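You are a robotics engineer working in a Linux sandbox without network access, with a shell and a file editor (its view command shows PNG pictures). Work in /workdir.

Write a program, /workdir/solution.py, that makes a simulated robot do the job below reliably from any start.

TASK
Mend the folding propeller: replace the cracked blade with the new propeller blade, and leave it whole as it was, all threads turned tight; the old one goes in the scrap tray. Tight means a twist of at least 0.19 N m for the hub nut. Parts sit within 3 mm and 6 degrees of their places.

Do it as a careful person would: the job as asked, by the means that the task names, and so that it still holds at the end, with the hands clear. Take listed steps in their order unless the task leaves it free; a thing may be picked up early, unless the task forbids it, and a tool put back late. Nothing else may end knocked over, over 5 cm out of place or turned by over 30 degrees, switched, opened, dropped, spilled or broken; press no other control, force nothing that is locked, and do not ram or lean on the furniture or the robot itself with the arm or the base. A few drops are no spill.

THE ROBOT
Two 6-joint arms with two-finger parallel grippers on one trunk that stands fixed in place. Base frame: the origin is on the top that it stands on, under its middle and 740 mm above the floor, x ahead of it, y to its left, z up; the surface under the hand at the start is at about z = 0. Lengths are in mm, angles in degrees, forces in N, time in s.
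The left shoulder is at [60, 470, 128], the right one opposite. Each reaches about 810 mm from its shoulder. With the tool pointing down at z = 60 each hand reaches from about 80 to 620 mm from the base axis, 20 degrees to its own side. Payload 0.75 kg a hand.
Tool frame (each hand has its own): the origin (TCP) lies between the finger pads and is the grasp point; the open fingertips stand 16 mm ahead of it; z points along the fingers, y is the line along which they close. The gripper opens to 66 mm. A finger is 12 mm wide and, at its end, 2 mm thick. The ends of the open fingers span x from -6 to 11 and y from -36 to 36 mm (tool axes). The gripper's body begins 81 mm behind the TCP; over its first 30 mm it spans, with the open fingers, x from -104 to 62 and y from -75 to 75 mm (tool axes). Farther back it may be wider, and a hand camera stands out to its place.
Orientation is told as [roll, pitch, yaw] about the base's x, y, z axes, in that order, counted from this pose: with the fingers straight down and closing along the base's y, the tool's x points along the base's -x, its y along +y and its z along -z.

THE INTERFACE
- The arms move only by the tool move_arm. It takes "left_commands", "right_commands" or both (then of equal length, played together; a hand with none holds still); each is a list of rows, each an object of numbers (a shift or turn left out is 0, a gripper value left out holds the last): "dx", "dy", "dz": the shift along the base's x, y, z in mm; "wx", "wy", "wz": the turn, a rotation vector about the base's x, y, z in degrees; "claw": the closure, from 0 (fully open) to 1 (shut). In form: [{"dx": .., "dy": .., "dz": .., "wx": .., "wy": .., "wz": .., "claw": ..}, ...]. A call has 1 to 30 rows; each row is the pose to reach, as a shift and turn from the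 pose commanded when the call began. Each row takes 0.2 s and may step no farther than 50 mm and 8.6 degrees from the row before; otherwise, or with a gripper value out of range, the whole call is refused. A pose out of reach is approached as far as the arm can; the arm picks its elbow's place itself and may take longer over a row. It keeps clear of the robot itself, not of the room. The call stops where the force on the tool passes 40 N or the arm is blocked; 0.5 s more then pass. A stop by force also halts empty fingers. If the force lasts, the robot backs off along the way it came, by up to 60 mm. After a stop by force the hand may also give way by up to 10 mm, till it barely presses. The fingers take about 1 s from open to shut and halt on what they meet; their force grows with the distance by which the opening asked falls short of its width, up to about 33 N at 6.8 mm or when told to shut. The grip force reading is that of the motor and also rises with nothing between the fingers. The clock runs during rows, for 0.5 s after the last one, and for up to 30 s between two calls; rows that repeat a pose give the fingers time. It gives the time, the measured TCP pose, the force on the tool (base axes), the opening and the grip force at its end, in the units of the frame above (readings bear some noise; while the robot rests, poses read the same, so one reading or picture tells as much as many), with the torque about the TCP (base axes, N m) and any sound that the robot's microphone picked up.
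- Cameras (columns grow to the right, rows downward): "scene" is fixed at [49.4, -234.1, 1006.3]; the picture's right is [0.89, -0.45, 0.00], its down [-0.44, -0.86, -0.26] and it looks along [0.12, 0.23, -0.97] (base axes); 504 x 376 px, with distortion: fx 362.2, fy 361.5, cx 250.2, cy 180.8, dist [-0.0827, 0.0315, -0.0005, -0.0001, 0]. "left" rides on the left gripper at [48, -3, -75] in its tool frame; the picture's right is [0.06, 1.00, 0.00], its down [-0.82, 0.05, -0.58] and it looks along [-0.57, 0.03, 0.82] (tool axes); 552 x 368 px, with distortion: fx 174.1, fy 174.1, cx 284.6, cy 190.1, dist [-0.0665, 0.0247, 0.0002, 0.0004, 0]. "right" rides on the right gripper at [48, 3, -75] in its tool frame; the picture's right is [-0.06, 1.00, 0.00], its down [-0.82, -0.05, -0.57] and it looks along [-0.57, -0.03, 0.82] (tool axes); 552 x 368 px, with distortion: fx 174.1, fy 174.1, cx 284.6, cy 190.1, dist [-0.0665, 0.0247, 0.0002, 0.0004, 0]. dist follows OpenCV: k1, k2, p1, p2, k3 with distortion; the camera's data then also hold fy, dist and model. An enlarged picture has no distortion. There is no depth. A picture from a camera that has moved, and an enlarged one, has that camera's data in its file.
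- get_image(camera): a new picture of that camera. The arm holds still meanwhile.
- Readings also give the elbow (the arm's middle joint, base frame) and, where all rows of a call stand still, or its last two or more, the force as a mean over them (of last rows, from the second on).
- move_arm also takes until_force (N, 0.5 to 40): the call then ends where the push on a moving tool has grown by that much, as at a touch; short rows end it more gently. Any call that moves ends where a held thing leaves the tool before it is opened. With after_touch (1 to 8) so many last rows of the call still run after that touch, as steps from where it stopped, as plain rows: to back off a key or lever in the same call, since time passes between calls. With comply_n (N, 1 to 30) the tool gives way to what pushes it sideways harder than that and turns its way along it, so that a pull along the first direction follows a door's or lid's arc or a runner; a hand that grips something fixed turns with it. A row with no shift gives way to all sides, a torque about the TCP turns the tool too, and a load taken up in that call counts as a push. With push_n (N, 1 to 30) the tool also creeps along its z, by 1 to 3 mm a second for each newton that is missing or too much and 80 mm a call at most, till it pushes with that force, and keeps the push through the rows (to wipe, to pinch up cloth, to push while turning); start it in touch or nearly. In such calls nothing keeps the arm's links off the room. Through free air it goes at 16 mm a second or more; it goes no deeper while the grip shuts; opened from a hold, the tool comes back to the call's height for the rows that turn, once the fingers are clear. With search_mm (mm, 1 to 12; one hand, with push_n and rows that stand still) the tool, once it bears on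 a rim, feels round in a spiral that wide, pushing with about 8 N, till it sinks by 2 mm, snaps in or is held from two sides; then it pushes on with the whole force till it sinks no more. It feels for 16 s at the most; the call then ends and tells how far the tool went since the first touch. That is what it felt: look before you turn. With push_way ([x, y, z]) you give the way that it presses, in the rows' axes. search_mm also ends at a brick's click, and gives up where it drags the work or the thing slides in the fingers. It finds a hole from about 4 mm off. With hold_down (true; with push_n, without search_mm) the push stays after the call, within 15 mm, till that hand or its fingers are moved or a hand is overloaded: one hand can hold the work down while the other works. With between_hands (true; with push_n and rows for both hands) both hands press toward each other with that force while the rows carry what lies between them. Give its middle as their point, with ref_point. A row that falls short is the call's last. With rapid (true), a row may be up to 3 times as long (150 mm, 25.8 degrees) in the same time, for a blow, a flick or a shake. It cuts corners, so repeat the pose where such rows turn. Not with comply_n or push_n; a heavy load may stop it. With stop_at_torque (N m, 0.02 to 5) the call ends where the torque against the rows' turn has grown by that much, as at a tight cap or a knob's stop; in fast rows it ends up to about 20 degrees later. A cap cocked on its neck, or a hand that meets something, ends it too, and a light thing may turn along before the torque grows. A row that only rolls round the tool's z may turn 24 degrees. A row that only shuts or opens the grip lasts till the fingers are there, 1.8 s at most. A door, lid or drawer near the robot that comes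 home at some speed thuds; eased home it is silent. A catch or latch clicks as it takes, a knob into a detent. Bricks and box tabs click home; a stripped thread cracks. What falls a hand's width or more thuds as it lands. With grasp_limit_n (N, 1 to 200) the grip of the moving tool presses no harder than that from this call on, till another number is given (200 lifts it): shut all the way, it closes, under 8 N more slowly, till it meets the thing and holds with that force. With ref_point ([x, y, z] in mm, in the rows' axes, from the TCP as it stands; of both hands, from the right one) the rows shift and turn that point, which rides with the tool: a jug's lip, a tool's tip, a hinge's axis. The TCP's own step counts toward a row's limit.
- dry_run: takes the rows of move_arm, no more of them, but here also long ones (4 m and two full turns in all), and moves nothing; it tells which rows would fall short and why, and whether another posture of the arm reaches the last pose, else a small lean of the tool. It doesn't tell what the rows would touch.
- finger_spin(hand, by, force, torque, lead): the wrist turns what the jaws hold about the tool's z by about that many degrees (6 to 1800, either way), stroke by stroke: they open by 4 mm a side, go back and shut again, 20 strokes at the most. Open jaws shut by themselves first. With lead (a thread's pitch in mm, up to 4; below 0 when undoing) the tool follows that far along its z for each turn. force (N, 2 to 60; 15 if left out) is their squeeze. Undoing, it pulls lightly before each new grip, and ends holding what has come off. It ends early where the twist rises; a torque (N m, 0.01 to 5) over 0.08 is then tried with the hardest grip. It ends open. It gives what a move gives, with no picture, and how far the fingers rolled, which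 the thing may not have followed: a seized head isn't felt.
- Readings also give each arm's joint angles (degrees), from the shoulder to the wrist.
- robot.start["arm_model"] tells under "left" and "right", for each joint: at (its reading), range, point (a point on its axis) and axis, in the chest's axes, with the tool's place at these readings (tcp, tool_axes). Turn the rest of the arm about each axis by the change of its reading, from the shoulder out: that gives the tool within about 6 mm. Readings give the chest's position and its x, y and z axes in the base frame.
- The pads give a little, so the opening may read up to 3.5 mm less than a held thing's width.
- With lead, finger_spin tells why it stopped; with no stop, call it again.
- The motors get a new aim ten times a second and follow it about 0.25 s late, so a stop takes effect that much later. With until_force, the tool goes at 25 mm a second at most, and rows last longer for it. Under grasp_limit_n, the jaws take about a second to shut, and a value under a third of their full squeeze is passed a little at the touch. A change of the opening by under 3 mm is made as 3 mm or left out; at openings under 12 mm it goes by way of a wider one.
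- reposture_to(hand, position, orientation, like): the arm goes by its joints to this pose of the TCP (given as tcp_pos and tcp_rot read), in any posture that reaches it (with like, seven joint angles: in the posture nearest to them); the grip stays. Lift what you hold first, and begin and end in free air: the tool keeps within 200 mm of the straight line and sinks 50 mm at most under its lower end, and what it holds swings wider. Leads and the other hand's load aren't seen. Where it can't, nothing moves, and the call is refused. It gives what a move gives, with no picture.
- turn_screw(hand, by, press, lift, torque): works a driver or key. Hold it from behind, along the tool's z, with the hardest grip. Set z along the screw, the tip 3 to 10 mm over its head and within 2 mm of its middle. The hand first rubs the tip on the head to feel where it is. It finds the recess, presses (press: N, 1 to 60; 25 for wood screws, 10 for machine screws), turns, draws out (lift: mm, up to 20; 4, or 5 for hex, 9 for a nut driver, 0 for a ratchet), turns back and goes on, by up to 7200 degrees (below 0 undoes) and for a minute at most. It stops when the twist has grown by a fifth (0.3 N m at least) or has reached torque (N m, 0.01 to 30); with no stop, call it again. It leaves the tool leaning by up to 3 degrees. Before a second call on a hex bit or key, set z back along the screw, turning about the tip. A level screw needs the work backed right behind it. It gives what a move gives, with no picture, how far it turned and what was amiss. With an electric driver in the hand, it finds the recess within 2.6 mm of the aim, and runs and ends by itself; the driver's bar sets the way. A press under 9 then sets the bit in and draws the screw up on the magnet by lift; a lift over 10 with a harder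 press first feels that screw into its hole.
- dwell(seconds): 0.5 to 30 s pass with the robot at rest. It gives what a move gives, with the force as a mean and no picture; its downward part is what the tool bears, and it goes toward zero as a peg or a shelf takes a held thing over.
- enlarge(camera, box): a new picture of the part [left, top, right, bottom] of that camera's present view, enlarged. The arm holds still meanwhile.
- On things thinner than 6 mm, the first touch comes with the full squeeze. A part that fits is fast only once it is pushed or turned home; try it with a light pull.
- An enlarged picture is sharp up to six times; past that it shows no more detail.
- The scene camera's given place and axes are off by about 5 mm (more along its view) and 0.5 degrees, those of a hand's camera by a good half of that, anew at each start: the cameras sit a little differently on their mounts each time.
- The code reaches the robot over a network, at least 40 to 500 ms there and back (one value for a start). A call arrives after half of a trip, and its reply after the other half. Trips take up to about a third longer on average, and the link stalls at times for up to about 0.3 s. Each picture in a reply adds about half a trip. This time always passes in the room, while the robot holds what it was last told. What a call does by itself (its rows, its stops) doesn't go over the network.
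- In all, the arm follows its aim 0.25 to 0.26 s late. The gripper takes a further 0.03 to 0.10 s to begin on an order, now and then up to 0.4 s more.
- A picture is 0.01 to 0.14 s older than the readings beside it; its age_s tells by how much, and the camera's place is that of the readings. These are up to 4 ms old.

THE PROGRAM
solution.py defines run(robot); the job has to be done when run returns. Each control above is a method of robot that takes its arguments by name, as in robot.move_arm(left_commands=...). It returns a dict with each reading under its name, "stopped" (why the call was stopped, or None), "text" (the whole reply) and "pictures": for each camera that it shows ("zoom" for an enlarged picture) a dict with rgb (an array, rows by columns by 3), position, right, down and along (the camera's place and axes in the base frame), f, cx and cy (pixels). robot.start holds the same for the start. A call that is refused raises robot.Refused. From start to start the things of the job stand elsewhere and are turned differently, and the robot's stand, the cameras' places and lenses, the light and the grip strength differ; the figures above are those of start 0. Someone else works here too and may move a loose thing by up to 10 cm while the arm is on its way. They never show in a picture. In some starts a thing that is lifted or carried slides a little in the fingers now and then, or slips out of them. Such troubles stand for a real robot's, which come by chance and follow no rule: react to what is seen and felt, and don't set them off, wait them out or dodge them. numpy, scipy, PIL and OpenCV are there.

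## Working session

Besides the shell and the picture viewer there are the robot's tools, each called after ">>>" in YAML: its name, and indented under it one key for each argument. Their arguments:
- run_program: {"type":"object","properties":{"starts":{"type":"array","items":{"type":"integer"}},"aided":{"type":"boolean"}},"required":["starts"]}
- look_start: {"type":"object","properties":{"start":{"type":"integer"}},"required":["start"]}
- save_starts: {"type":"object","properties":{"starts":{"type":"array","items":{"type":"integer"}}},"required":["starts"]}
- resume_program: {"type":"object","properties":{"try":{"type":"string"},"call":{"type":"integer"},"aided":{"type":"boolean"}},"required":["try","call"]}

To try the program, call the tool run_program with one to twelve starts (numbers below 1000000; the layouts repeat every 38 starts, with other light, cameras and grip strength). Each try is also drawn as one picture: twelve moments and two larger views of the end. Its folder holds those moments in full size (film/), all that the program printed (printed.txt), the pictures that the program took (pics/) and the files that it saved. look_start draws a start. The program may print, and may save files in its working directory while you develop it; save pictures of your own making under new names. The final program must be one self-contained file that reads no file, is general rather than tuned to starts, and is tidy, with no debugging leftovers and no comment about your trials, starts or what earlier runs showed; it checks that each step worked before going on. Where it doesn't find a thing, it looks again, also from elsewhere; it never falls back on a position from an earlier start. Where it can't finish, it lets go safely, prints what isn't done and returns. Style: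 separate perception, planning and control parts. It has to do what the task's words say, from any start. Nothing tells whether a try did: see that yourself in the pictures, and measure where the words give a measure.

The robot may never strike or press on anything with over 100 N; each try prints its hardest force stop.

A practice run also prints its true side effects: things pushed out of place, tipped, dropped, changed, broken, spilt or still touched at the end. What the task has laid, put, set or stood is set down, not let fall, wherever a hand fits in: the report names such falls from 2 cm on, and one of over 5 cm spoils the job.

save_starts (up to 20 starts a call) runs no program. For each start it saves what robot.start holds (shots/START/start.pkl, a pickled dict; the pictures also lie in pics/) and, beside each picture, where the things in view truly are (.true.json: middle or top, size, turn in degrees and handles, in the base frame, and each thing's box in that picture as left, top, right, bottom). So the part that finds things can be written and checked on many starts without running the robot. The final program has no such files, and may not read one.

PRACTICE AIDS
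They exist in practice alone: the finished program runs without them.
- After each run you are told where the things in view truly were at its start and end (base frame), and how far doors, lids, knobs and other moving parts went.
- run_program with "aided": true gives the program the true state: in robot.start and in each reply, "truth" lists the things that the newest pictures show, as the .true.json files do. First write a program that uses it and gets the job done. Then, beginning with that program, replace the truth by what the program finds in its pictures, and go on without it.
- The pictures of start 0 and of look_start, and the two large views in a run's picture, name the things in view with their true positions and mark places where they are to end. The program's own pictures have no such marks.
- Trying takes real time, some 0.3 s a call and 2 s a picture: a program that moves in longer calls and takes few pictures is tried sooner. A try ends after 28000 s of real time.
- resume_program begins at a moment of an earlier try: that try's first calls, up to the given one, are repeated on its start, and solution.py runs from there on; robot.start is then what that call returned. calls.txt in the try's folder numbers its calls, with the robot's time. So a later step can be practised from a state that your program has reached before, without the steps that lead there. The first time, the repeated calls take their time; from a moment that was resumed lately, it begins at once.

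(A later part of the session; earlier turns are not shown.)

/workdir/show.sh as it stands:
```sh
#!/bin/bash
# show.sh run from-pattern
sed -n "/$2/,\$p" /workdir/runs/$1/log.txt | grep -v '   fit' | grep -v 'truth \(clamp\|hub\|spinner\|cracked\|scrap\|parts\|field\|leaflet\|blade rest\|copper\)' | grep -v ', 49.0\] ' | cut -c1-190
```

>>> run_program:
  starts: [142,143,148,149,154,155,156,157,158,159,160,161]
  aided: true

```text
start 142: the program ran to its end; ended at 891 s after 425 calls; force stops 0; side effects: none; picture: runs/049_start142/film.png
truly, at the start (base frame, mm): propeller blade middle [263.0, 398.0, 28.0], turned -18.0 degrees; propeller blade middle [215.0, 203.0, 49.0], turned 90.0 degrees; clamp bar middle [215.0, 100.0, 57.0], turned -90.0 degrees; spinner middle [215.0, 100.0, 85.0], turned -90.0 degrees; cracked blade middle [215.0, -3.0, 49.0], turned -90.0 degrees; scrap tray top [195.0, -254.0, 4.0], turned -64.0 degrees; field case middle [570.0, -330.0, 38.0], turned -90.0 degrees; blade rest middle [261.0, 399.0, 12.0], turned -108.0 degrees; parts bin middle [550.0, 440.0, 30.0], turned -90.0 degrees; leaflet middle [403.0, 84.0, 133.0], turned -85.0 degrees; scrap tray middle [195.0, -254.0, 14.0], turned -64.0 degrees; parts bin middle [550.0, 610.0, 30.0], turned -90.0 degrees
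truly, at the end (base frame, mm): propeller blade middle [276.0, 217.0, 2.0], turned -83.0 degrees; propeller blade middle [215.0, 203.0, 49.0], turned 90.0 degrees; clamp bar middle [65.0, 299.0, 5.0], turned -90.0 degrees; hub nut middle [123.0, 241.0, 8.0], turned 45.0 degrees; spinner middle [126.0, 161.0, 23.0], turned -90.0 degrees; cracked blade middle [192.0, -249.0, 6.0], turned -153.0 degrees; scrap tray top [195.0, -254.0, 4.0], turned -64.0 degrees; blade rest middle [261.0, 399.0, 12.0], turned -108.0 degrees; parts bin middle [550.0, 440.0, 30.0], turned -90.0 degrees; field case middle [570.0, -330.0, 38.0], turned -90.0 degrees; scrap tray middle [195.0, -254.0, 14.0], turned -64.0 degrees; leaflet middle [411.0, 85.0, 133.0], turned -86.0 degrees
drops [('cracked blade', 1, 'carry', 0.32), ('new blade', 1, 'carry', 0.66)]
Could not put the cracked blade in the scrap tray: the held thing left the tool.
Could not fit the new blade: the held thing left the tool.
Could not fit the new blade: the new blade is not where it was.
Could not fit the new blade: the new blade is not where it was.
Could not fit the new blade: the new blade is not where it was.
Could not fit the new blade: the new blade is not where it was.
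Could not fit the new blade: the new blade is not where it was.
Could not fit the new blade: the new blade is not where it was.
Not done: fit the new blade; keep the good blade in its place; fit the clamp bar; start the hub nut; turn the hub nut tight; press the spinner on.

start 143: the program ran to its end; ended at 1176 s after 557 calls; force stops 7, the hardest at 50 N; side effects: none; picture: runs/049_start143/film.png
truly, at the start (base frame, mm): propeller blade middle [146.0, 313.0, 28.0], turned 16.0 degrees; propeller blade middle [165.0, 153.0, 49.0], turned 90.0 degrees; clamp bar middle [165.0, 50.0, 57.0], turned -90.0 degrees; spinner middle [165.0, 50.0, 85.0], turned -90.0 degrees; cracked blade middle [165.0, -53.0, 49.0], turned -90.0 degrees; scrap tray top [245.0, -279.0, 4.0], turned -115.0 degrees; parts bin middle [500.0, 390.0, 30.0], turned -90.0 degrees; leaflet middle [514.0, 61.0, 133.0], turned -79.0 degrees; scrap tray middle [245.0, -279.0, 14.0], turned -115.0 degrees; parts bin middle [500.0, 560.0, 30.0], turned -90.0 degrees; blade rest middle [145.0, 313.0, 12.0], turned -74.0 degrees; field case middle [520.0, -380.0, 38.0], turned -90.0 degrees
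truly, at the end (base frame, mm): propeller blade middle [165.0, -53.0, 49.0], turned -90.0 degrees; propeller blade middle [192.0, 116.0, 10.0], turned 34.0 degrees; clamp bar middle [259.0, 188.0, 5.0], turned -90.0 degrees; hub nut middle [82.0, 173.0, 8.0], turned -44.0 degrees; spinner middle [259.0, 85.0, 23.0], turned -90.0 degrees; cracked blade middle [248.0, -277.0, 8.0], turned -25.0 degrees; scrap tray top [245.0, -279.0, 4.0], turned -115.0 degrees; field case middle [520.0, -380.0, 38.0], turned -90.0 degrees; parts bin middle [500.0, 390.0, 30.0], turned -90.0 degrees; scrap tray middle [245.0, -279.0, 14.0], turned -115.0 degrees; parts bin middle [500.0, 560.0, 30.0], turned -90.0 degrees; blade rest middle [146.0, 302.0, 12.0], turned -76.0 degrees
drops [('new blade', 1, 'carry', 0.32), ('clamp bar', 1, 'carry', 0.98)]
Could not take the clamp bar off: the held thing left the tool.
Could not fit the new blade: the held thing left the tool.
Could not fit the new blade: the new blade is not in the fingers.
Could not fit the new blade: the left arm did not get there: stopped in row 11 (left hand): the force on the tool passed its limit at 50 N (the readings are from after the stop); the commanded pose is now the measured one.
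Looking further: the left arm did not get there: stopped in row 6 (left hand): the force on the tool passed its limit at 45 N (the readings are from after the stop); the commanded pose is now the measured one.
Could not keep the good blade in its place: the left hand does not see the stand.
Looking further: the good blade is not where it was.
Could not keep the good blade in its place: the good blade is not to be seen.
Looking further: the good blade is not where it was.
Could not keep the good blade in its place: the right arm did not get there: stopped in row 6 (right hand): the force on the tool passed its limit at 40 N (the readings are from after the stop); the commanded pose is now the measured one.
Could not keep the good blade in its place: the right arm did not get there: stopped in row 7 (right hand): the force on the tool passed its limit at 40 N (the readings are from after the stop); the commanded pose is now the measured one.
Could not keep the good blade in its place: the right arm did not get there: stopped in row 9 (right hand): the force on the tool passed its limit at 40 N (the readings are from after the stop); the commanded pose is now the measured one.
Could not keep the good blade in its place: the right arm did not get there: stopped in row 6 (right hand): the force on the tool passed its limit at 40 N (the readings are from after the stop); the commanded pose is now the measured one.
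Could not keep the good blade in its place: the right arm did not get there: stopped in row 6 (right hand): the force on the tool passed its limit at 40 N (the readings are from after the stop); the commanded pose is now the measured one.
Not done: keep the good blade in its place; fit the clamp bar; start the hub nut; turn the hub nut tight; press the spinner on.

start 148: the program ran to its end; ended at 824 s after 577 calls; force stops 0; side effects: none; picture: runs/049_start148/film.png
truly, at the start (base frame, mm): propeller blade middle [241.0, 245.0, 28.0], turned -23.0 degrees; propeller blade middle [215.0, 53.0, 49.0], turned 90.0 degrees; clamp bar middle [215.0, -50.0, 57.0], turned -90.0 degrees; spinner middle [215.0, -50.0, 85.0], turned -90.0 degrees; cracked blade middle [215.0, -153.0, 49.0], turned -90.0 degrees; scrap tray top [297.0, -372.0, 4.0], turned -82.0 degrees; scrap tray middle [297.0, -372.0, 14.0], turned -82.0 degrees; leaflet middle [545.0, -57.0, 133.0], turned -80.0 degrees; blade rest middle [240.0, 245.0, 12.0], turned -113.0 degrees; field case middle [570.0, -480.0, 38.0], turned -90.0 degrees; copper link middle [-20.0, -250.0, 8.0], turned -90.0 degrees; parts bin middle [550.0, 290.0, 30.0], turned -90.0 degrees
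truly, at the end (base frame, mm): propeller blade middle [215.0, -153.0, 49.0], turned -90.0 degrees; propeller blade middle [215.0, 53.0, 49.0], turned 90.0 degrees; clamp bar middle [216.0, -50.0, 57.0], turned -90.0 degrees; hub nut middle [215.0, -50.0, 69.0], turned -144.0 degrees; spinner middle [215.0, -50.0, 85.0], turned -106.0 degrees; cracked blade middle [306.0, -374.0, 8.0], turned -173.0 degrees; scrap tray top [303.0, -377.0, 4.0], turned -82.0 degrees; scrap tray middle [303.0, -377.0, 14.0], turned -82.0 degrees; field case middle [570.0, -480.0, 38.0], turned -90.0 degrees; parts bin middle [550.0, 460.0, 30.0], turned -90.0 degrees; blade rest middle [240.0, 245.0, 12.0], turned -113.0 degrees; parts bin middle [550.0, 290.0, 30.0], turned -90.0 degrees
drops [('clamp bar', 1, 'carry', 0.96), ('cracked blade', 1, 'carry', 0.68)]
Could not take the clamp bar off: the held thing left the tool.
Could not put the cracked blade in the scrap tray: the held thing left the tool.
Could not put the cracked blade in the scrap tray: the right arm did not get there: stopped in row 5 (right hand): the held thing left the tool; the commanded pose is now the measured one.
Could not fit the clamp bar: the right arm did not get there: stopped in row 6 (right hand): the held thing left the tool; the commanded pose is now the measured one.
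The propeller is mended.

start 149: the program ran to its end; ended at 966 s after 651 calls; force stops 0; side effects: none; picture: runs/049_start149/film.png
truly, at the start (base frame, mm): propeller blade middle [277.0, 416.0, 28.0], turned 8.0 degrees; propeller blade middle [215.0, 203.0, 49.0], turned 90.0 degrees; clamp bar middle [215.0, 100.0, 57.0], turned -90.0 degrees; spinner middle [215.0, 100.0, 85.0], turned -90.0 degrees; cracked blade middle [215.0, -3.0, 49.0], turned -90.0 degrees; scrap tray top [313.0, -246.0, 4.0], turned -110.0 degrees; blade rest middle [275.0, 416.0, 12.0], turned -82.0 degrees; leaflet middle [560.0, 94.0, 133.0], turned -102.0 degrees; scrap tray middle [313.0, -246.0, 14.0], turned -110.0 degrees; parts bin middle [550.0, 440.0, 30.0], turned -90.0 degrees; copper link middle [-20.0, -100.0, 8.0], turned -90.0 degrees; parts bin middle [550.0, 610.0, 30.0], turned -90.0 degrees
truly, at the end (base frame, mm): propeller blade middle [215.0, -3.0, 49.0], turned -90.0 degrees; propeller blade middle [215.0, 203.0, 49.0], turned 90.0 degrees; clamp bar middle [215.0, 100.0, 57.0], turned -90.0 degrees; spinner middle [215.0, 100.0, 85.0], turned -87.0 degrees; cracked blade middle [312.0, -244.0, 8.0], turned -22.0 degrees; scrap tray top [313.0, -246.0, 4.0], turned -110.0 degrees; blade rest middle [275.0, 416.0, 12.0], turned -82.0 degrees; parts bin middle [550.0, 440.0, 30.0], turned -90.0 degrees; scrap tray middle [313.0, -246.0, 14.0], turned -110.0 degrees; parts bin middle [550.0, 610.0, 30.0], turned -90.0 degrees; field case middle [570.0, -330.0, 38.0], turned -90.0 degrees
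drops [('cracked blade', 1, 'carry', 0.29), ('new blade', 1, 'carry', 0.83)]
Could not put the cracked blade in the scrap tray: the held thing left the tool.
Could not fit the new blade: the held thing left the tool.
Could not fit the new blade: the new blade is not where it was.
The propeller is mended.

start 154: the program ran to its end; ended at 747 s after 552 calls; force stops 0; side effects: none; picture: runs/049_start154/film.png
truly, at the start (base frame, mm): propeller blade middle [115.0, 266.0, 28.0], turned 25.0 degrees; propeller blade middle [165.0, 103.0, 49.0], turned 90.0 degrees; clamp bar middle [165.0, 0.0, 57.0], turned -90.0 degrees; spinner middle [165.0, 0.0, 85.0], turned -90.0 degrees; cracked blade middle [165.0, -103.0, 49.0], turned -90.0 degrees; scrap tray top [143.0, -276.0, 4.0], turned -93.0 degrees; leaflet middle [516.0, -18.0, 133.0], turned -99.0 degrees; blade rest middle [113.0, 265.0, 12.0], turned -65.0 degrees; scrap tray middle [143.0, -276.0, 14.0], turned -93.0 degrees; parts bin middle [500.0, 340.0, 30.0], turned -90.0 degrees; field case middle [520.0, -430.0, 38.0], turned -90.0 degrees
truly, at the end (base frame, mm): propeller blade middle [165.0, -103.0, 49.0], turned -90.0 degrees; propeller blade middle [165.0, 103.0, 49.0], turned 90.0 degrees; clamp bar middle [165.0, 0.0, 57.0], turned 90.0 degrees; spinner middle [165.0, 0.0, 85.0], turned -89.0 degrees; cracked blade middle [142.0, -270.0, 8.0], turned 177.0 degrees; scrap tray top [143.0, -276.0, 4.0], turned -93.0 degrees; field case middle [520.0, -430.0, 38.0], turned -90.0 degrees; parts bin middle [500.0, 510.0, 30.0], turned -90.0 degrees; parts bin middle [500.0, 340.0, 30.0], turned -90.0 degrees; scrap tray middle [143.0, -276.0, 14.0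], turned -93.0 degrees; blade rest middle [113.0, 265.0, 12.0], turned -65.0 degrees
drops [('clamp bar', 2, 'carry', 0.4), ('clamp bar', 1, 'carry', 0.43)]
Could not take the clamp bar off: the held thing left the tool.
Could not take the clamp bar off: the held thing left the tool.
The propeller is mended.

start 155: the program ran to its end; ended at 896 s after 529 calls; force stops 0; side effects: none; picture: runs/049_start155/film.png
truly, at the start (base frame, mm): propeller blade middle [269.0, 372.0, 28.0], turned -5.0 degrees; propeller blade middle [215.0, 153.0, 49.0], turned 90.0 degrees; clamp bar middle [215.0, 50.0, 57.0], turned -90.0 degrees; spinner middle [215.0, 50.0, 85.0], turned -90.0 degrees; cracked blade middle [215.0, -53.0, 49.0], turned -90.0 degrees; scrap tray top [247.0, -273.0, 4.0], turned -72.0 degrees; leaflet middle [549.0, 48.0, 133.0], turned -94.0 degrees; scrap tray middle [247.0, -273.0, 14.0], turned -72.0 degrees; blade rest middle [267.0, 372.0, 12.0], turned -95.0 degrees; field case middle [570.0, -380.0, 38.0], turned -90.0 degrees; parts bin middle [550.0, 390.0, 30.0], turned -90.0 degrees
truly, at the end (base frame, mm): propeller blade middle [215.0, -53.0, 49.0], turned -90.0 degrees; propeller blade middle [215.0, 153.0, 49.0], turned 90.0 degrees; clamp bar middle [215.0, 50.0, 57.0], turned 89.0 degrees; spinner middle [215.0, 50.0, 85.0], turned -90.0 degrees; cracked blade middle [249.0, -270.0, 8.0], turned -163.0 degrees; scrap tray top [247.0, -273.0, 4.0], turned -72.0 degrees; blade rest middle [268.0, 369.0, 12.0], turned -95.0 degrees; parts bin middle [550.0, 390.0, 30.0], turned -90.0 degrees; parts bin middle [550.0, 560.0, 30.0], turned -90.0 degrees; scrap tray middle [247.0, -273.0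, 14.0], turned -72.0 degrees; field case middle [570.0, -380.0, 38.0], turned -90.0 degrees
drops [('clamp bar', 1, 'carry', 0.57), ('new blade', 1, 'carry', 0.11)]
Could not take the clamp bar off: the held thing left the tool.
Could not fit the new blade: the held thing left the tool.
The propeller is mended.

start 156: the program ran to its end; ended at 736 s after 525 calls; force stops 0; side effects: none; picture: runs/049_start156/film.png
truly, at the start (base frame, mm): propeller blade middle [288.0, 428.0, 28.0], turned 15.0 degrees; propeller blade middle [215.0, 203.0, 49.0], turned 90.0 degrees; clamp bar middle [215.0, 100.0, 57.0], turned -90.0 degrees; spinner middle [215.0, 100.0, 85.0], turned -90.0 degrees; cracked blade middle [215.0, -3.0, 49.0], turned -90.0 degrees; scrap tray top [227.0, -221.0, 4.0], turned -127.0 degrees; field case middle [570.0, -330.0, 38.0], turned -90.0 degrees; blade rest middle [286.0, 427.0, 12.0], turned -75.0 degrees; scrap tray middle [227.0, -221.0, 14.0], turned -127.0 degrees; leaflet middle [497.0, 100.0, 133.0], turned -99.0 degrees; parts bin middle [550.0, 440.0, 30.0], turned -90.0 degrees
truly, at the end (base frame, mm): propeller blade middle [215.0, -3.0, 49.0], turned -90.0 degrees; propeller blade middle [215.0, 203.0, 49.0], turned 90.0 degrees; clamp bar middle [215.0, 100.0, 57.0], turned -90.0 degrees; spinner middle [215.0, 100.0, 85.0], turned -89.0 degrees; cracked blade middle [230.0, -218.0, 8.0], turned -37.0 degrees; scrap tray top [227.0, -222.0, 4.0], turned -127.0 degrees; blade rest middle [286.0, 427.0, 12.0], turned -75.0 degrees; parts bin middle [550.0, 440.0, 30.0], turned -90.0 degrees; field case middle [570.0, -330.0, 38.0], turned -90.0 degrees; parts bin middle [550.0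, 610.0, 30.0], turned -90.0 degrees; scrap tray middle [227.0, -222.0, 14.0], turned -127.0 degrees; leaflet middle [497.0, 100.0, 133.0], turned -99.0 degrees
drops [('cracked blade', 1, 'carry', 0.52), ('clamp bar', 1, 'carry', 0.86)]
Could not take the clamp bar off: the held thing left the tool.
Could not put the cracked blade in the scrap tray: the held thing left the tool.
The propeller is mended.

start 157: the program ran to its end; ended at 360 s after 195 calls; force stops 0; side effects: none; picture: runs/049_start157/film.png
truly, at the start (base frame, mm): propeller blade middle [123.0, 297.0, 28.0], turned 9.0 degrees; propeller blade middle [165.0, 103.0, 49.0], turned 90.0 degrees; clamp bar middle [165.0, 0.0, 57.0], turned -90.0 degrees; spinner middle [165.0, 0.0, 85.0], turned -90.0 degrees; cracked blade middle [165.0, -103.0, 49.0], turned -90.0 degrees; leaflet middle [446.0, -9.0, 133.0], turned -88.0 degrees; blade rest middle [121.0, 297.0, 12.0], turned -81.0 degrees; parts bin middle [500.0, 340.0, 30.0], turned -90.0 degrees; scrap tray middle [144.0, -268.0, 14.0], turned -120.0 degrees; field case middle [520.0, -430.0, 38.0], turned -90.0 degrees
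truly, at the end (base frame, mm): propeller blade middle [123.0, 297.0, 28.0], turned 9.0 degrees; propeller blade middle [165.0, 103.0, 49.0], turned 90.0 degrees; clamp bar middle [40.0, 54.0, 5.0], turned -31.0 degrees; hub nut middle [259.0, 138.0, 8.0], turned 13.0 degrees; spinner middle [258.0, 58.0, 23.0], turned -90.0 degrees; cracked blade middle [165.0, -103.0, 49.0], turned -90.0 degrees; scrap tray top [144.0, -268.0, 4.0], turned -120.0 degrees; parts bin middle [500.0, 510.0, 30.0], turned -90.0 degrees; field case middle [520.0, -430.0, 38.0], turned -90.0 degrees; parts bin middle [500.0, 340.0, 30.0], turned -90.0 degrees; scrap tray middle [144.0, -268.0, 14.0], turned -120.0 degrees; blade rest middle [121.0, 297.0, 12.0], turned -81.0 degrees
drops [('new blade', 1, 'carry', 0.71), ('clamp bar', 1, 'carry', 0.19)]
Could not take the clamp bar off: the held thing left the tool.
Could not take the clamp bar off: the left arm did not get there: out of reach.
Could not take the clamp bar off: the left arm did not get there: out of reach.
Could not take the clamp bar off: the left arm did not get there: out of reach.
Could not take the clamp bar off: the left arm did not get there: out of reach.
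Could not take the clamp bar off: the left arm did not get there: out of reach.
Could not take the clamp bar off: the left arm did not get there: out of reach.
Not done: take the clamp bar off; put the cracked blade in the scrap tray; fit the new blade; keep the good blade in its place; fit the clamp bar; start the hub nut; turn the hub nut tight; press the spinner on.

start 158: the program ran to its end; ended at 684 s after 507 calls; force stops 0; side effects: none; picture: runs/049_start158/film.png
truly, at the start (base frame, mm): propeller blade middle [254.0, 351.0, 28.0], turned 16.0 degrees; propeller blade middle [165.0, 203.0, 49.0], turned 90.0 degrees; clamp bar middle [165.0, 100.0, 57.0], turned -90.0 degrees; spinner middle [165.0, 100.0, 85.0], turned -90.0 degrees; cracked blade middle [165.0, -3.0, 49.0], turned -90.0 degrees; scrap tray top [254.0, -230.0, 4.0], turned -79.0 degrees; parts bin middle [500.0, 440.0, 30.0], turned -90.0 degrees; leaflet middle [505.0, 80.0, 133.0], turned -87.0 degrees; blade rest middle [253.0, 350.0, 12.0], turned -74.0 degrees; scrap tray middle [254.0, -230.0, 14.0], turned -79.0 degrees; parts bin middle [500.0, 610.0, 30.0], turned -90.0 degrees; field case middle [520.0, -330.0, 38.0], turned -90.0 degrees
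truly, at the end (base frame, mm): propeller blade middle [165.0, -3.0, 49.0], turned -90.0 degrees; propeller blade middle [165.0, 203.0, 49.0], turned 90.0 degrees; clamp bar middle [166.0, 100.0, 57.0], turned -90.0 degrees; spinner middle [165.0, 100.0, 85.0], turned -90.0 degrees; cracked blade middle [253.0, -225.0, 8.0], turned -170.0 degrees; scrap tray top [254.0, -230.0, 4.0], turned -79.0 degrees; blade rest middle [253.0, 350.0, 12.0], turned -74.0 degrees; parts bin middle [500.0, 440.0, 30.0], turned -90.0 degrees; parts bin middle [500.0, 610.0, 30.0], turned -90.0 degrees; field case middle [520.0, -330.0, 38.0], turned -90.0 degrees; scrap tray middle [254.0, -230.0, 14.0], turned -79.0 degrees
drops [('cracked blade', 1, 'carry', 0.17), ('new blade', 1, 'carry', 0.15)]
Could not put the cracked blade in the scrap tray: the held thing left the tool.
Could not fit the new blade: the held thing left the tool.
The propeller is mended.

start 159: the program ran to its end; ended at 761 s after 576 calls; force stops 0; side effects: none; picture: runs/049_start159/film.png
truly, at the start (base frame, mm): propeller blade middle [181.0, 297.0, 28.0], turned 26.0 degrees; propeller blade middle [215.0, 103.0, 49.0], turned 90.0 degrees; clamp bar middle [215.0, 0.0, 57.0], turned -90.0 degrees; spinner middle [215.0, 0.0, 85.0], turned -90.0 degrees; cracked blade middle [215.0, -103.0, 49.0], turned -90.0 degrees; scrap tray top [293.0, -344.0, 4.0], turned -75.0 degrees; leaflet middle [517.0, 2.0, 133.0], turned -98.0 degrees; scrap tray middle [293.0, -344.0, 14.0], turned -75.0 degrees; blade rest middle [179.0, 297.0, 12.0], turned -64.0 degrees; parts bin middle [550.0, 340.0, 30.0], turned -90.0 degrees; copper link middle [-20.0, -200.0, 8.0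], turned -90.0 degrees; field case middle [570.0, -430.0, 38.0], turned -90.0 degrees
truly, at the end (base frame, mm): propeller blade middle [215.0, -103.0, 49.0], turned -90.0 degrees; propeller blade middle [215.0, 102.0, 49.0], turned 90.0 degrees; clamp bar middle [215.0, 0.0, 57.0], turned -90.0 degrees; spinner middle [215.0, 0.0, 85.0], turned -90.0 degrees; cracked blade middle [292.0, -343.0, 8.0], turned -166.0 degrees; scrap tray top [293.0, -344.0, 4.0], turned -75.0 degrees; scrap tray middle [293.0, -344.0, 14.0], turned -75.0 degrees; parts bin middle [550.0, 510.0, 30.0], turned -90.0 degrees; blade rest middle [179.0, 299.0, 12.0], turned -66.0 degrees; field case middle [570.0, -430.0, 38.0], turned -90.0 degrees; parts bin middle [564.0, 342.0, 30.0], turned -89.0 degrees
drops [('new blade', 1, 'carry', 0.35), ('cracked blade', 1, 'lift', 0.44)]
Could not put the cracked blade in the scrap tray: the held thing left the tool.
Could not fit the new blade: the held thing left the tool.
The propeller is mended.

start 160: the program ran to its end; ended at 404 s after 258 calls; force stops 0; side effects: none; picture: runs/049_start160/film.png
truly, at the start (base frame, mm): propeller blade middle [102.0, 305.0, 28.0], turned 17.0 degrees; propeller blade middle [115.0, 103.0, 49.0], turned 90.0 degrees; clamp bar middle [115.0, 0.0, 57.0], turned -90.0 degrees; spinner middle [115.0, 0.0, 85.0], turned -90.0 degrees; cracked blade middle [115.0, -103.0, 49.0], turned -90.0 degrees; scrap tray top [231.0, 6.0, 4.0], turned -167.0 degrees; field case middle [470.0, -430.0, 38.0], turned -90.0 degrees; parts bin middle [450.0, 510.0, 30.0], turned -90.0 degrees; parts bin middle [450.0, 340.0, 30.0], turned -90.0 degrees; blade rest middle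 [101.0, 304.0, 12.0], turned -73.0 degrees
truly, at the end (base frame, mm): propeller blade middle [102.0, 305.0, 28.0], turned 17.0 degrees; propeller blade middle [115.0, 103.0, 49.0], turned 90.0 degrees; clamp bar middle [46.0, 43.0, 5.0], turned 111.0 degrees; hub nut middle [287.0, 216.0, 8.0], turned 24.0 degrees; spinner middle [210.0, 176.0, 23.0], turned -90.0 degrees; cracked blade middle [115.0, -103.0, 49.0], turned -90.0 degrees; scrap tray top [231.0, 6.0, 4.0], turned -167.0 degrees; scrap tray middle [231.0, 6.0, 14.0], turned -167.0 degrees; field case middle [470.0, -430.0, 38.0], turned -90.0 degrees; blade rest middle [101.0, 304.0, 12.0], turned -73.0 degrees; copper link middle [-120.0, -200.0, 8.0], turned -90.0 degrees; leaflet middle [452.0, 7.0, 133.0], turned -81.0 degrees
drops [('new blade', 1, 'carry', 0.65), ('clamp bar', 1, 'carry', 0.18)]
Could not take the clamp bar off: the held thing left the tool.
Could not take the clamp bar off: the left arm did not get there: out of reach.
Could not take the clamp bar off: the right arm did not get there: out of reach.
Looking further: the left arm did not get there: out of reach.
Could not take the clamp bar off: the right arm did not get there: out of reach.
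Could not take the clamp bar off: the right arm did not get there: out of reach.
Could not take the clamp bar off: the left arm did not get there: out of reach.
Could not take the clamp bar off: the left arm did not get there: out of reach.
Could not clear the hands: the left arm did not get there: out of reach.
Could not clear the hands: reposture_to was refused: it found no way there; nothing moved.
While backing away: reposture_to was refused: it found no way there; nothing moved.
Could not clear the hands: reposture_to was refused: it found no way there; nothing moved.
While backing away: reposture_to was refused: it found no way there; nothing moved.
Could not clear the hands: reposture_to was refused: it found no way there; nothing moved.
While backing away: reposture_to was refused: it found no way there; nothing moved.
Could not clear the hands: reposture_to was refused: it found no way there; nothing moved.
While backing away: reposture_to was refused: it found no way there; nothing moved.
Could not clear the hands: reposture_to was refused: it found no way there; nothing moved.
While backing away: reposture_to was refused: it found no way there; nothing moved.
Could not clear the hands: reposture_to was refused: it found no way there; nothing moved.
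While backing away: reposture_to was refused: it found no way there; nothing moved.
Not done: take the clamp bar off; put the cracked blade in the scrap tray; fit the new blade; keep the good blade in its place; fit the clamp bar; start the hub nut; turn the hub nut tight; press the spinner on.

start 161: the program ran to its end; ended at 725 s after 557 calls; force stops 0; side effects: none; picture: runs/049_start161/film.png
truly, at the start (base frame, mm): propeller blade middle [202.0, 305.0, 28.0], turned -34.0 degrees; propeller blade middle [215.0, 103.0, 49.0], turned 90.0 degrees; clamp bar middle [215.0, 0.0, 57.0], turned -90.0 degrees; spinner middle [215.0, 0.0, 85.0], turned -90.0 degrees; cracked blade middle [215.0, -103.0, 49.0], turned -90.0 degrees; scrap tray top [247.0, -296.0, 4.0], turned -101.0 degrees; leaflet middle [516.0, -3.0, 133.0], turned -83.0 degrees; blade rest middle [200.0, 306.0, 12.0], turned -124.0 degrees; scrap tray middle [247.0, -296.0, 14.0], turned -101.0 degrees; parts bin middle [550.0, 340.0, 30.0], turned -90.0 degrees; copper link middle [-20.0, -200.0, 8.0], turned -90.0 degrees
truly, at the end (base frame, mm): propeller blade middle [215.0, -103.0, 49.0], turned -90.0 degrees; propeller blade middle [215.0, 103.0, 49.0], turned 90.0 degrees; clamp bar middle [215.0, 0.0, 57.0], turned -90.0 degrees; spinner middle [215.0, 0.0, 85.0], turned -77.0 degrees; cracked blade middle [245.0, -293.0, 8.0], turned -11.0 degrees; scrap tray top [247.0, -296.0, 4.0], turned -101.0 degrees; scrap tray middle [247.0, -296.0, 14.0], turned -101.0 degrees; blade rest middle [200.0, 306.0, 12.0], turned -124.0 degrees; field case middle [570.0, -430.0, 38.0], turned -90.0 degrees; parts bin middle [550.0, 510.0, 30.0],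 turned -90.0 degrees; parts bin middle [550.0, 340.0, 30.0], turned -90.0 degrees
drops [('new blade', 1, 'carry', 0.85), ('clamp bar', 1, 'carry', 0.08)]
Could not take the clamp bar off: the held thing left the tool.
Could not fit the new blade: the held thing left the tool.
The propeller is mended.
```

```bash
cd /workdir; ./show.sh 049_start157 'take the clamp bar' | grep -v ' press ' | head -40; grep -n 'truth clamp' runs/049_start157/log.txt | head -12;  ./show.sh 049_start160 'take the clamp bar' | grep -v ' press ' | head -70
```

```text
#118 ===== take the clamp bar off 228.90
#118 grip clamp bar left [ 3.  0. 18.  0.  0.  0.] [163.78   8.53  53.     0.     0.   -89.68] 15.00
#121 bearing [ 0.19  0.01 -0.3   0.17  0.01  0.08] 0.85 693 [0.07 0.15 0.26 0.16 0.11 0.05]
#124 bearing [-0.02  0.46 -1.31 -0.21  0.01  0.01] 0.82 969 [0.03 0.09 0.09 0.12 0.05 0.04]
#130 shut on clamp bar left [163.73   6.29  71.01   0.11  -0.15 -89.38] F [2.0, -7.0, 0.5] T [0.21, 0.05, 0.0] w 23.30 g 32.80 t 246.10
#131 lifted left [163.6    6.88 109.74   0.16   0.34 -89.47] F [-0.7, 0.2, -9.8] T [-0.34, -0.01, 0.04] w 23.30 g 33.00 t 250.30
#133 load clamp bar [ 2.76  0.06 19.01 -0.07  0.6   0.36] [ 0.47  0.06  1.01 -0.19  0.45  0.07] 0.70 225 [0.04 0.07 0.13 0.5  0.31 0.05]
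#133 bearing [-0.27 -0.53  1.48  0.11 -0.03 -0.12] 0.78 367 [0.04 0.13 0.15 0.17 0.1  0.05]
#133 parking clamp bar [-90.   160.     0.     0.     0.   -90.36] [ 72.89 168.03] 10.55
#134 DROP ('clamp bar', 1, 'carry', 0.19) [148.15  33.1  117.25   0.15   0.5  -89.87]
#137 TROUBLE the held thing left the tool 258.50
#137    truth propeller blade [123.0, 297.0, 28.0] 9.00 0
#143 bearing [ 0.93 -0.79  0.94  0.2   0.13  0.13] 0.87 587 [0.08 0.19 0.33 0.17 0.15 0.05]
#143 find clamp bar [0.93, 0.82, 0.66, 0.59, 0.59, 0.55, 0.53, 0.47, 0.45]
#143 grip clamp bar left [ 3.  0. 18.  0.  0.  0.] [ 35.17  60.32  -4.07  12.06  -1.68 149.25] 143.30
#143 drag [  37.13   56.58   19.62    0.      0.   -134.68] [-42.1  101.63   0.  ]
#146 TROUBLE the left arm did not get there: out of reach 273.00
#146    truth propeller blade [123.0, 297.0, 28.0] 9.00 0
#152 bearing [-1.71  0.69 -0.24 -0.19 -0.35 -0.06] 0.54 241 [0.24 0.15 0.44 0.21 0.44 0.13]
#152 find clamp bar [0.9, 0.79, 0.63, 0.58, 0.57, 0.56, 0.55, 0.48, 0.37]
#152 grip clamp bar left [ 3.  0. 18.  0.  0.  0.] [ 38.24  61.38  -2.42   0.93   0.19 149.48] 205.62
#152 drag [  39.21   56.46   21.59    0.      0.   -134.68] [-42.1  101.63   0.  ]
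#155 TROUBLE the left arm did not get there: out of reach 288.70
#155    truth propeller blade [123.0, 297.0, 28.0] 9.00 0
#161 bearing [-0.39 -0.27 -0.15  0.   -0.07 -0.01] 0.55 243 [0.24 0.15 0.44 0.22 0.43 0.12]
#161 find clamp bar [0.89, 0.77, 0.62, 0.57, 0.57, 0.51, 0.51, 0.49, 0.4]
#161 grip clamp bar left [ 3.  0. 18.  0.  0.  0.] [ 38.12  61.38  -2.59   1.09   0.2  149.43] 207.32
#161 drag [  39.09   56.47   21.42    0.      0.   -134.68] [-42.1  101.63   0.  ]
#164 TROUBLE the left arm did not get there: out of reach 304.10
#164    truth propeller blade [123.0, 297.0, 28.0] 9.00 0
#170 bearing [-0.35  0.36 -0.08  0.   -0.08  0.03] 0.57 256 [0.23 0.15 0.42 0.21 0.42 0.12]
#170 find clamp bar [0.89, 0.77, 0.63, 0.57, 0.56, 0.51, 0.51, 0.49, 0.4]
#170 grip clamp bar left [ 3.  0. 18.  0.  0.  0.] [ 38.14  61.33  -2.88   0.96   0.2  149.41] 207.12
#170 drag [  39.1    56.41   21.13    0.      0.   -134.68] [-42.1  101.63   0.  ]
#173 TROUBLE the left arm did not get there: out of reach 319.60
#173    truth propeller blade [123.0, 297.0, 28.0] 9.00 0
#179 bearing [ 0.23 -0.14  0.09 -0.02  0.04 -0.04] 0.56 249 [0.24 0.15 0.43 0.21 0.43 0.12]
#179 find clamp bar [0.89, 0.77, 0.63, 0.57, 0.57, 0.56, 0.51, 0.51, 0.37]
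#179 grip clamp bar left [ 3.  0. 18.  0.  0.  0.] [ 38.05  61.44  -2.97   1.04   0.19 149.48] 207.39
#179 drag [  39.03   56.53   21.04    0.      0.   -134.68] [-42.1  101.63   0.  ]
97:#133    truth clamp bar [165.0, 1.0, 97.0] -90.00 0
104:#137    truth clamp bar [40.0, 54.0, 5.0] -31.00 180
120:#143    truth clamp bar [40.0, 54.0, 5.0] -31.00 180
126:#146    truth clamp bar [40.0, 54.0, 5.0] -31.00 180
141:#152    truth clamp bar [40.0, 54.0, 5.0] -31.00 180
147:#155    truth clamp bar [40.0, 54.0, 5.0] -31.00 180
161:#161    truth clamp bar [40.0, 54.0, 5.0] -31.00 180
167:#164    truth clamp bar [40.0, 54.0, 5.0] -31.00 180
181:#170    truth clamp bar [40.0, 54.0, 5.0] -31.00 180
187:#173    truth clamp bar [40.0, 54.0, 5.0] -31.00 180
202:#179    truth clamp bar [40.0, 54.0, 5.0] -31.00 180
208:#182    truth clamp bar [40.0, 54.0, 5.0] -31.00 180
#132 ===== take the clamp bar off 189.50
#132 grip clamp bar left [ 3.  0. 18.  0.  0.  0.] [112.48   6.12  53.     0.     0.   -89.95] 15.00
#135 bearing [ 0.22  0.34  0.31  0.14 -0.04  0.04] 0.87 717 [0.07 0.15 0.26 0.16 0.11 0.05]
#138 bearing [-0.21 -0.02 -0.28 -0.29 -0.01 -0.06] 0.86 1015 [0.03 0.09 0.09 0.12 0.05 0.04]
#145 shut on clamp bar left [112.02   1.84  70.77   0.35  -0.41 -90.04] F [1.2, -9.3, 4.7] T [0.38, 0.11, 0.02] w 23.30 g 32.80 t 203.70
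#146 lifted left [111.66   2.06 108.87   0.57  -0.12 -90.14] F [-0.1, -1.2, -8.8] T [-0.31, -0.11, -0.01] w 23.30 g 32.80 t 207.50
#148 load clamp bar [ 5.06  0.02 17.83  0.22  0.83 -0.17] [ 0.65  0.02  0.09 -0.13  0.41 -0.08] 0.77 250 [0.03 0.07 0.11 0.51 0.23 0.05]
#148 bearing [-0.09 -0.21  0.08  0.32  0.1  -0.08] 0.76 347 [0.04 0.13 0.14 0.16 0.1  0.07]
#148 parking clamp bar [-90.   160.     0.     0.     0.   -89.83] [ 22.33 166.04] 69.21
#149 DROP ('clamp bar', 1, 'carry', 0.18) [110.51  31.72 116.43   0.13  -0.08 -90.15]
#152 TROUBLE the held thing left the tool 213.60
#152    truth propeller blade [102.0, 305.0, 28.0] 17.00 0
#158 bearing [ 0.61 -0.05  0.81 -0.22 -0.11  0.16] 0.87 585 [0.07 0.19 0.33 0.17 0.15 0.05]
#158 find clamp bar [0.86, 0.73, 0.6, 0.59, 0.54, 0.51, 0.48, 0.47, 0.39]
#158 grip clamp bar left [ 3.  0. 18.  0.  0.  0.] [ 41.64  47.9   -0.63 -21.8    2.89 -68.55] 239.07
#158 drag [  40.13   49.84   23.01    0.      0.   -134.95] [-42.1  101.63   0.  ]
#161 TROUBLE the left arm did not get there: out of reach 224.60
#161    truth propeller blade [102.0, 305.0, 28.0] 17.00 0
#167 bearing [-0.36 -0.79 -0.31 -0.04  0.12 -0.1 ] 0.67 406 [0.15 0.27 0.42 0.19 0.2  0.07]
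#167 find clamp bar [0.83, 0.69, 0.58, 0.57, 0.52, 0.51, 0.51, 0.44, 0.38]
#167 grip clamp bar right [ 3.  0. 18.  0.  0.  0.] [ 44.02  47.93  -1.92   2.68  -3.85 111.74] 360.97
#169 drag [  40.14   48.76   22.34    0.      0.   -134.95] [ 22.96 -55.43   0.  ]
#173 TROUBLE the right arm did not get there: out of reach 253.00
#173    truth propeller blade [102.0, 305.0, 28.0] 17.00 0
#184 find clamp bar [0.52, 0.41, 0.38]
#188 bearing [ 0.01 -0.45  1.13  0.35  0.16  0.13] 0.63 391 [0.12 0.12 0.31 0.17 0.21 0.07]
#188 find clamp bar [0.84, 0.71, 0.57, 0.56, 0.55, 0.5, 0.48, 0.46, 0.4]
#188 grip clamp bar right [ 3.  0. 18.  0.  0.  0.] [ 43.93  48.59  -1.4    0.06  -0.36 112.08] 334.73
#190 drag [  39.5    49.73   22.62    0.      0.   -134.95] [ 22.96 -55.43   0.  ]
#194 TROUBLE the right arm did not get there: out of reach 311.70
#194    truth propeller blade [102.0, 305.0, 28.0] 17.00 0
#203 bearing [-0.1   0.17 -1.04 -0.32 -0.14 -0.07] 0.65 397 [0.15 0.27 0.41 0.18 0.2  0.07]
#203 find clamp bar [0.82, 0.69, 0.57, 0.56, 0.52, 0.5, 0.49, 0.47, 0.37]
#203 grip clamp bar right [ 3.  0. 18.  0.  0.  0.] [ 44.18  48.03  -2.32   0.12  -0.38 111.95] 341.81
#205 drag [  39.77   49.17   21.7     0.      0.   -134.95] [ 22.96 -55.43   0.  ]
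#209 TROUBLE the right arm did not get there: out of reach 354.80
#209    truth propeller blade [102.0, 305.0, 28.0] 17.00 0
#218 bearing [-0.03  0.22 -0.33 -0.1  -0.1  -0.06] 0.70 418 [0.15 0.26 0.41 0.19 0.2  0.07]
#218 find clamp bar [0.83, 0.69, 0.58, 0.57, 0.52, 0.51, 0.51, 0.44, 0.37]
#218 grip clamp bar right [ 3.  0. 18.  0.  0.  0.] [ 43.87  47.83  -1.96   4.09  -3.5  111.8 ] 372.68
#220 TROUBLE the left arm did not get there: out of reach 378.30
#220    truth propeller blade [102.0, 305.0, 28.0] 17.00 0
#223 grip clamp bar right [ 3.  0. 18.  0.  0.  0.] [ 43.87  47.83  -1.96   4.09  -3.5  111.8 ] 372.68
#225 TROUBLE the left arm did not get there: out of reach 382.90
#225    truth propeller blade [102.0, 305.0, 28.0] 17.00 0
#230 TROUBLE the left arm did not get there: out of reach 387.40
#230    truth propeller blade [102.0, 305.0, 28.0] 17.00 0
#234 REFUSED reposture_to it found no way there; nothing moved
#234 TROUBLE reposture_to was refused: it found no way there; nothing moved 391.10
#234    truth propeller blade [102.0, 305.0, 28.0] 17.00 0
#234 REFUSED reposture_to it found no way there; nothing moved
#237 REFUSED reposture_to it found no way there; nothing moved
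#237 TROUBLE reposture_to was refused: it found no way there; nothing moved 394.10
#237    truth propeller blade [102.0, 305.0, 28.0] 17.00 0
#237 REFUSED reposture_to it found no way there; nothing moved
#239 REFUSED reposture_to it found no way there; nothing moved
#239 TROUBLE reposture_to was refused: it found no way there; nothing moved 396.30
#239    truth propeller blade [102.0, 305.0, 28.0] 17.00 0
#239 REFUSED reposture_to it found no way there; nothing moved
#241 REFUSED reposture_to it found no way there; nothing moved
#241 TROUBLE reposture_to was refused: it found no way there; nothing moved 398.40
#241    truth propeller blade [102.0, 305.0, 28.0] 17.00 0
#241 REFUSED reposture_to it found no way there; nothing moved
#243 REFUSED reposture_to it found no way there; nothing moved
#243 TROUBLE reposture_to was refused: it found no way there; nothing moved 400.60
#243    truth propeller blade [102.0, 305.0, 28.0] 17.00 0
#243 REFUSED reposture_to it found no way there; nothing moved
#245 REFUSED reposture_to it found no way there; nothing moved
#245 TROUBLE reposture_to was refused: it found no way there; nothing moved 402.70
#245    truth propeller blade [102.0, 305.0, 28.0] 17.00 0
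```

```bash
cd /workdir; ./show.sh 049_start142 'fit the new blade' | grep -v ' press ' | head -50; ./show.sh 049_start149 'fit the new blade' | grep -v ' press ' | head -50
```

```text
#247 ===== fit the new blade 485.30
#249 find new blade [0.46, 0.45, 0.44, 0.43, 0.36, 0.35]
#249    truth propeller blade [263.0, 398.0, 28.0] -18.00 0
#251 find new blade [0.07, 0.06, 0.06, 0.06, 0.06, 0.06]
#251    truth propeller blade [263.0, 398.0, 28.0] -18.00 0
#253 find new blade [0.96, 0.94, 0.93, 0.91, 0.55, 0.48]
#253    truth propeller blade [263.0, 398.0, 28.0] -18.00 0
#256 find new blade [0.91, 0.89, 0.88, 0.88, 0.54, 0.5]
#256    truth propeller blade [263.0, 398.0, 28.0] -18.00 0
#256 grip new blade left [20.5  0.  17.5  0.   0.   0. ] [199.9  420.3   25.9   -0.52  -2.29 -17.57] 29.03
#259 find new blade [0.94, 0.92, 0.9, 0.87, 0.56, 0.46]
#259    truth propeller blade [263.0, 398.0, 28.0] -18.00 0
#263 close new blade [201.08 419.92  31.55   0.17   0.19 -18.57] [ 1.24 -0.55 -0.6   0.41  0.01 -0.13] 0.87 322 [0.05 0.03 0.3  0.38 0.19 0.05]
#267 shut on new blade left [221.   412.89  49.29   0.28   0.24 -18.43] F [1.2, -0.7, -0.2] T [0.0, -0.05, -0.04] w 17.20 g 33.20 t 535.30
#270 load new blade [20.25  0.62 19.78  0.67 -0.33  1.41] [-0.8   0.62  1.95  0.57 -0.27  1.28] 0.80 234 [0.03 0.03 0.13 0.32 0.23 0.09]
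#271 DROP ('new blade', 1, 'carry', 0.66) [205.88 198.3  115.4    0.18  -0.13 -64.84]
#274 TROUBLE the held thing left the tool 547.60
#274    truth propeller blade [277.0, 159.0, 2.0] -83.00 177
#280 bearing [-4.33  1.19 -2.98  0.19  0.24 -0.02] 0.77 465 [0.08 0.12 0.24 0.16 0.17 0.05]
#280 find new blade [0.89, 0.86, 0.73, 0.72, 0.59, 0.58, 0.44, 0.43, 0.41]
#280    truth propeller blade [277.0, 159.0, 2.0] -83.00 177
#284 uprightness 0.85 107 0.89 112
#284    truth propeller blade [277.0, 159.0, 2.0] -83.00 177
#287 uprightness 0.76 116 0.89 134
#287    truth propeller blade [277.0, 159.0, 2.0] -83.00 177
#287 grip new blade left [  0.08   0.    18.4    0.   -20.     0.  ] [263.9  226.52   3.38   1.47  -0.07 -83.25] 116.20
#287 drag [279.08  93.41  22.54   0.     0.   -90.35] [ 0. 60.  0.]
#302 drag from left [279.51  93.09  14.99   0.13  -0.32 -90.36] F [2.6, -5.3, 17.6] T [0.57, 0.01, -0.08] w 0.00 g 25.60 t 597.80
#302    truth propeller blade [278.0, 158.0, 2.0] -83.00 172
#303 drag to left [280.1  150.61  16.49   0.46  -0.72 -90.74] F [7.8, -12.0, 1.4] T [0.3, 0.15, -0.1] w 0.00 g 25.80 t 602.20
#303    truth propeller blade [276.0, 216.0, 2.0] -83.00 174
#307 find new blade [0.88, 0.86, 0.75, 0.74, 0.61, 0.6, 0.42, 0.42, 0.42]
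#307    truth propeller blade [276.0, 217.0, 2.0] -83.00 177
#311 uprightness 0.93 165 0.97 170
#311    truth propeller blade [276.0, 217.0, 2.0] -83.00 177
#314 uprightness 0.78 163 0.90 179
#314    truth propeller blade [276.0, 217.0, 2.0] -83.00 177
#318 uprightness 0.70 151 0.92 191
#318    truth propeller blade [276.0, 217.0, 2.0] -83.00 177
#318 grip new blade left [  0.08   0.    18.4    0.   -20.     0.  ] [267.9  285.92   4.86   0.16   2.83 -83.59] 10.00
#321 find new blade [0.28, 0.27, 0.24, 0.23, 0.2, 0.2, 0.19, 0.18, 0.18]
#321    truth propeller blade [276.0, 217.0, 2.0] -83.00 177
#321 TROUBLE the new blade is not where it was 642.70
#321    truth propeller blade [276.0, 217.0, 2.0] -83.00 177
#327 find new blade [0.88, 0.86, 0.73, 0.72, 0.59, 0.59, 0.45, 0.44, 0.43]
#327    truth propeller blade [276.0, 217.0, 2.0] -83.00 177
#331 uprightness 0.95 167 0.97 170
#331    truth propeller blade [276.0, 217.0, 2.0] -83.00 177
#334 uprightness 0.79 166 0.89 178
#334    truth propeller blade [276.0, 217.0, 2.0] -83.00 177
#251 ===== fit the new blade 409.20
#254 find new blade [0.98, 0.98, 0.97, 0.96, 0.51, 0.51]
#254    truth propeller blade [277.0, 416.0, 28.0] 8.00 0
#257 find new blade [0.96, 0.93, 0.92, 0.91, 0.56, 0.47]
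#257    truth propeller blade [277.0, 416.0, 28.0] 8.00 0
#257 grip new blade left [20.5  0.  17.5  0.   0.   0. ] [208.72 404.91  25.88  -0.14  -2.44   9.1 ] 22.86
#260 find new blade [0.94, 0.92, 0.88, 0.87, 0.56, 0.46]
#260    truth propeller blade [277.0, 416.0, 28.0] 8.00 0
#264 close new blade [208.82 404.36  29.45  -0.38  -0.58   8.55] [ 0.39  0.28 -0.15 -0.04  0.17 -0.08] 0.95 353 [0.05 0.04 0.24 0.36 0.14 0.05]
#272 shut on new blade left [228.03 407.92  46.25  -0.42  -0.32   8.6 ] F [3.5, -1.8, -0.1] T [0.1, 0.13, -0.01] w 16.40 g 33.10 t 447.60
#275 load new blade [19.55  0.25 17.3  -0.16 -0.34  0.46] [-0.07  0.25  0.6  -0.12 -0.09  0.41] 0.85 245 [0.04 0.03 0.14 0.32 0.23 0.11]
#276 DROP ('new blade', 1, 'carry', 0.83) [220.73 130.43 115.16   0.06   0.29 -73.53]
#279 TROUBLE the held thing left the tool 458.00
#279    truth propeller blade [304.0, 35.0, 2.0] -66.00 177
#285 bearing [ 0.23 -0.06 -1.5   0.02  0.31 -0.06] 0.95 448 [0.07 0.17 0.3  0.19 0.15 0.05]
#285 find new blade [0.66, 0.65, 0.59, 0.58, 0.5, 0.49, 0.45, 0.42, 0.36]
#285    truth propeller blade [304.0, 35.0, 2.0] -66.00 177
#289 uprightness 0.68 149 0.89 185
#289    truth propeller blade [304.0, 35.0, 2.0] -66.00 177
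#289 grip new blade left [  0.08   0.    18.4    0.   -20.     0.  ] [282.17 101.84   5.05   0.2    0.38 -65.88] 127.02
#289 drag [335.32 -20.82  23.19   0.     0.   -89.67] [77.78 77.78  0.  ]
#307 drag from left [336.39 -22.43  15.7    0.28  -0.82 -89.73] F [0.4, 2.6, 15.2] T [-0.06, -0.26, 0.03] w 0.00 g 23.80 t 501.70
#307    truth propeller blade [305.0, 34.0, 2.0] -66.00 177
#309 drag to left [411.09  51.63  17.26   0.55  -1.11 -90.12] F [12.0, -18.8, 6.0] T [0.33, 0.15, 0.03] w 0.00 g 23.90 t 509.30
#309    truth propeller blade [380.0, 107.0, 2.0] -66.00 177
#313 find new blade [0.89, 0.88, 0.75, 0.74, 0.61, 0.6, 0.44, 0.43, 0.42]
#313    truth propeller blade [380.0, 110.0, 2.0] -65.00 177
#317 uprightness 0.79 168 1.00 204
#317    truth propeller blade [380.0, 110.0, 2.0] -65.00 177
#317 grip new blade left [  0.08   0.    18.4    0.   -20.     0.  ] [358.7  180.14   3.53  -0.36   2.68 -64.96] 0.00
#320 find new blade [0.86, 0.86, 0.64, 0.64, 0.46, 0.44, 0.43, 0.43, 0.42]
#320    truth propeller blade [380.0, 110.0, 2.0] -65.00 177
#324 close new blade [359.46 181.05   2.63   1.47   2.4  -64.75] [-0.3   0.23  0.42  0.79 -0.85 -0.01] 0.66 251 [0.18 0.27 0.49 0.39 0.79 0.08]
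#329 shut on new blade left [359.19 179.74  22.23   1.62 -18.1  -65.43] F [2.0, -3.8, 0.3] T [0.03, -0.04, -0.04] w 19.80 g 33.20 t 543.00
#332 load new blade [ 7.3   0.01 18.9   0.63 20.51 -0.56] [ 0.18  0.01  0.59  0.55  0.   -0.65] 0.67 164 [0.16 0.06 0.43 0.52 0.14 0.22]
#332 turnover [389.27 101.13   0.     0.     0.    90.33] 1.64 234
#336 over left [390.07 160.09 178.95 -11.76  84.48  77.94] F [2.1, -2.4, 5.7] T [0.34, -0.02, 0.16] w 19.80 g 32.60 t 559.10
#336    truth propeller blade [375.0, 120.0, 108.0] -95.00 75
#340 laid left [390.61 270.36  32.98   0.42  -0.44  89.74] F [-10.2, 7.1, -0.2] T [-0.28, -0.22, 0.02] w 19.20 g 5.50 t 568.20
#340    truth propeller blade [348.0, 191.0, 13.0] -114.00 7
#356 find new blade [0.85, 0.83, 0.71, 0.71, 0.59, 0.58, 0.45, 0.44, 0.42]
#356    truth propeller blade [347.0, 190.0, 4.0] -114.00 0
#360 uprightness 1.00 209 0.78 162
#360    truth propeller blade [347.0, 190.0, 4.0] -114.00 0
#360 grip new blade left [20.5  0.  17.5  0.   0.   0. ] [ 388.98  261.31    5.21    0.1     0.95 -113.98] 0.00
#363 find new blade [0.79, 0.78, 0.61, 0.61, 0.45, 0.45, 0.42, 0.38, 0.32]
#363    truth propeller blade [347.0, 190.0, 4.0] -114.00 0
#367 close new blade [ 389.64  260.81    1.88    0.15    0.13 -114.02] [0. 0. 0. 0. 0. 0.] 0.00 0 [4.  4.  3.  1.5 1.5 3. ]
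#367 TROUBLE the new blade is not where it was 612.80
#367    truth propeller blade [340.0, 100.0, 4.0] -114.00 0
```

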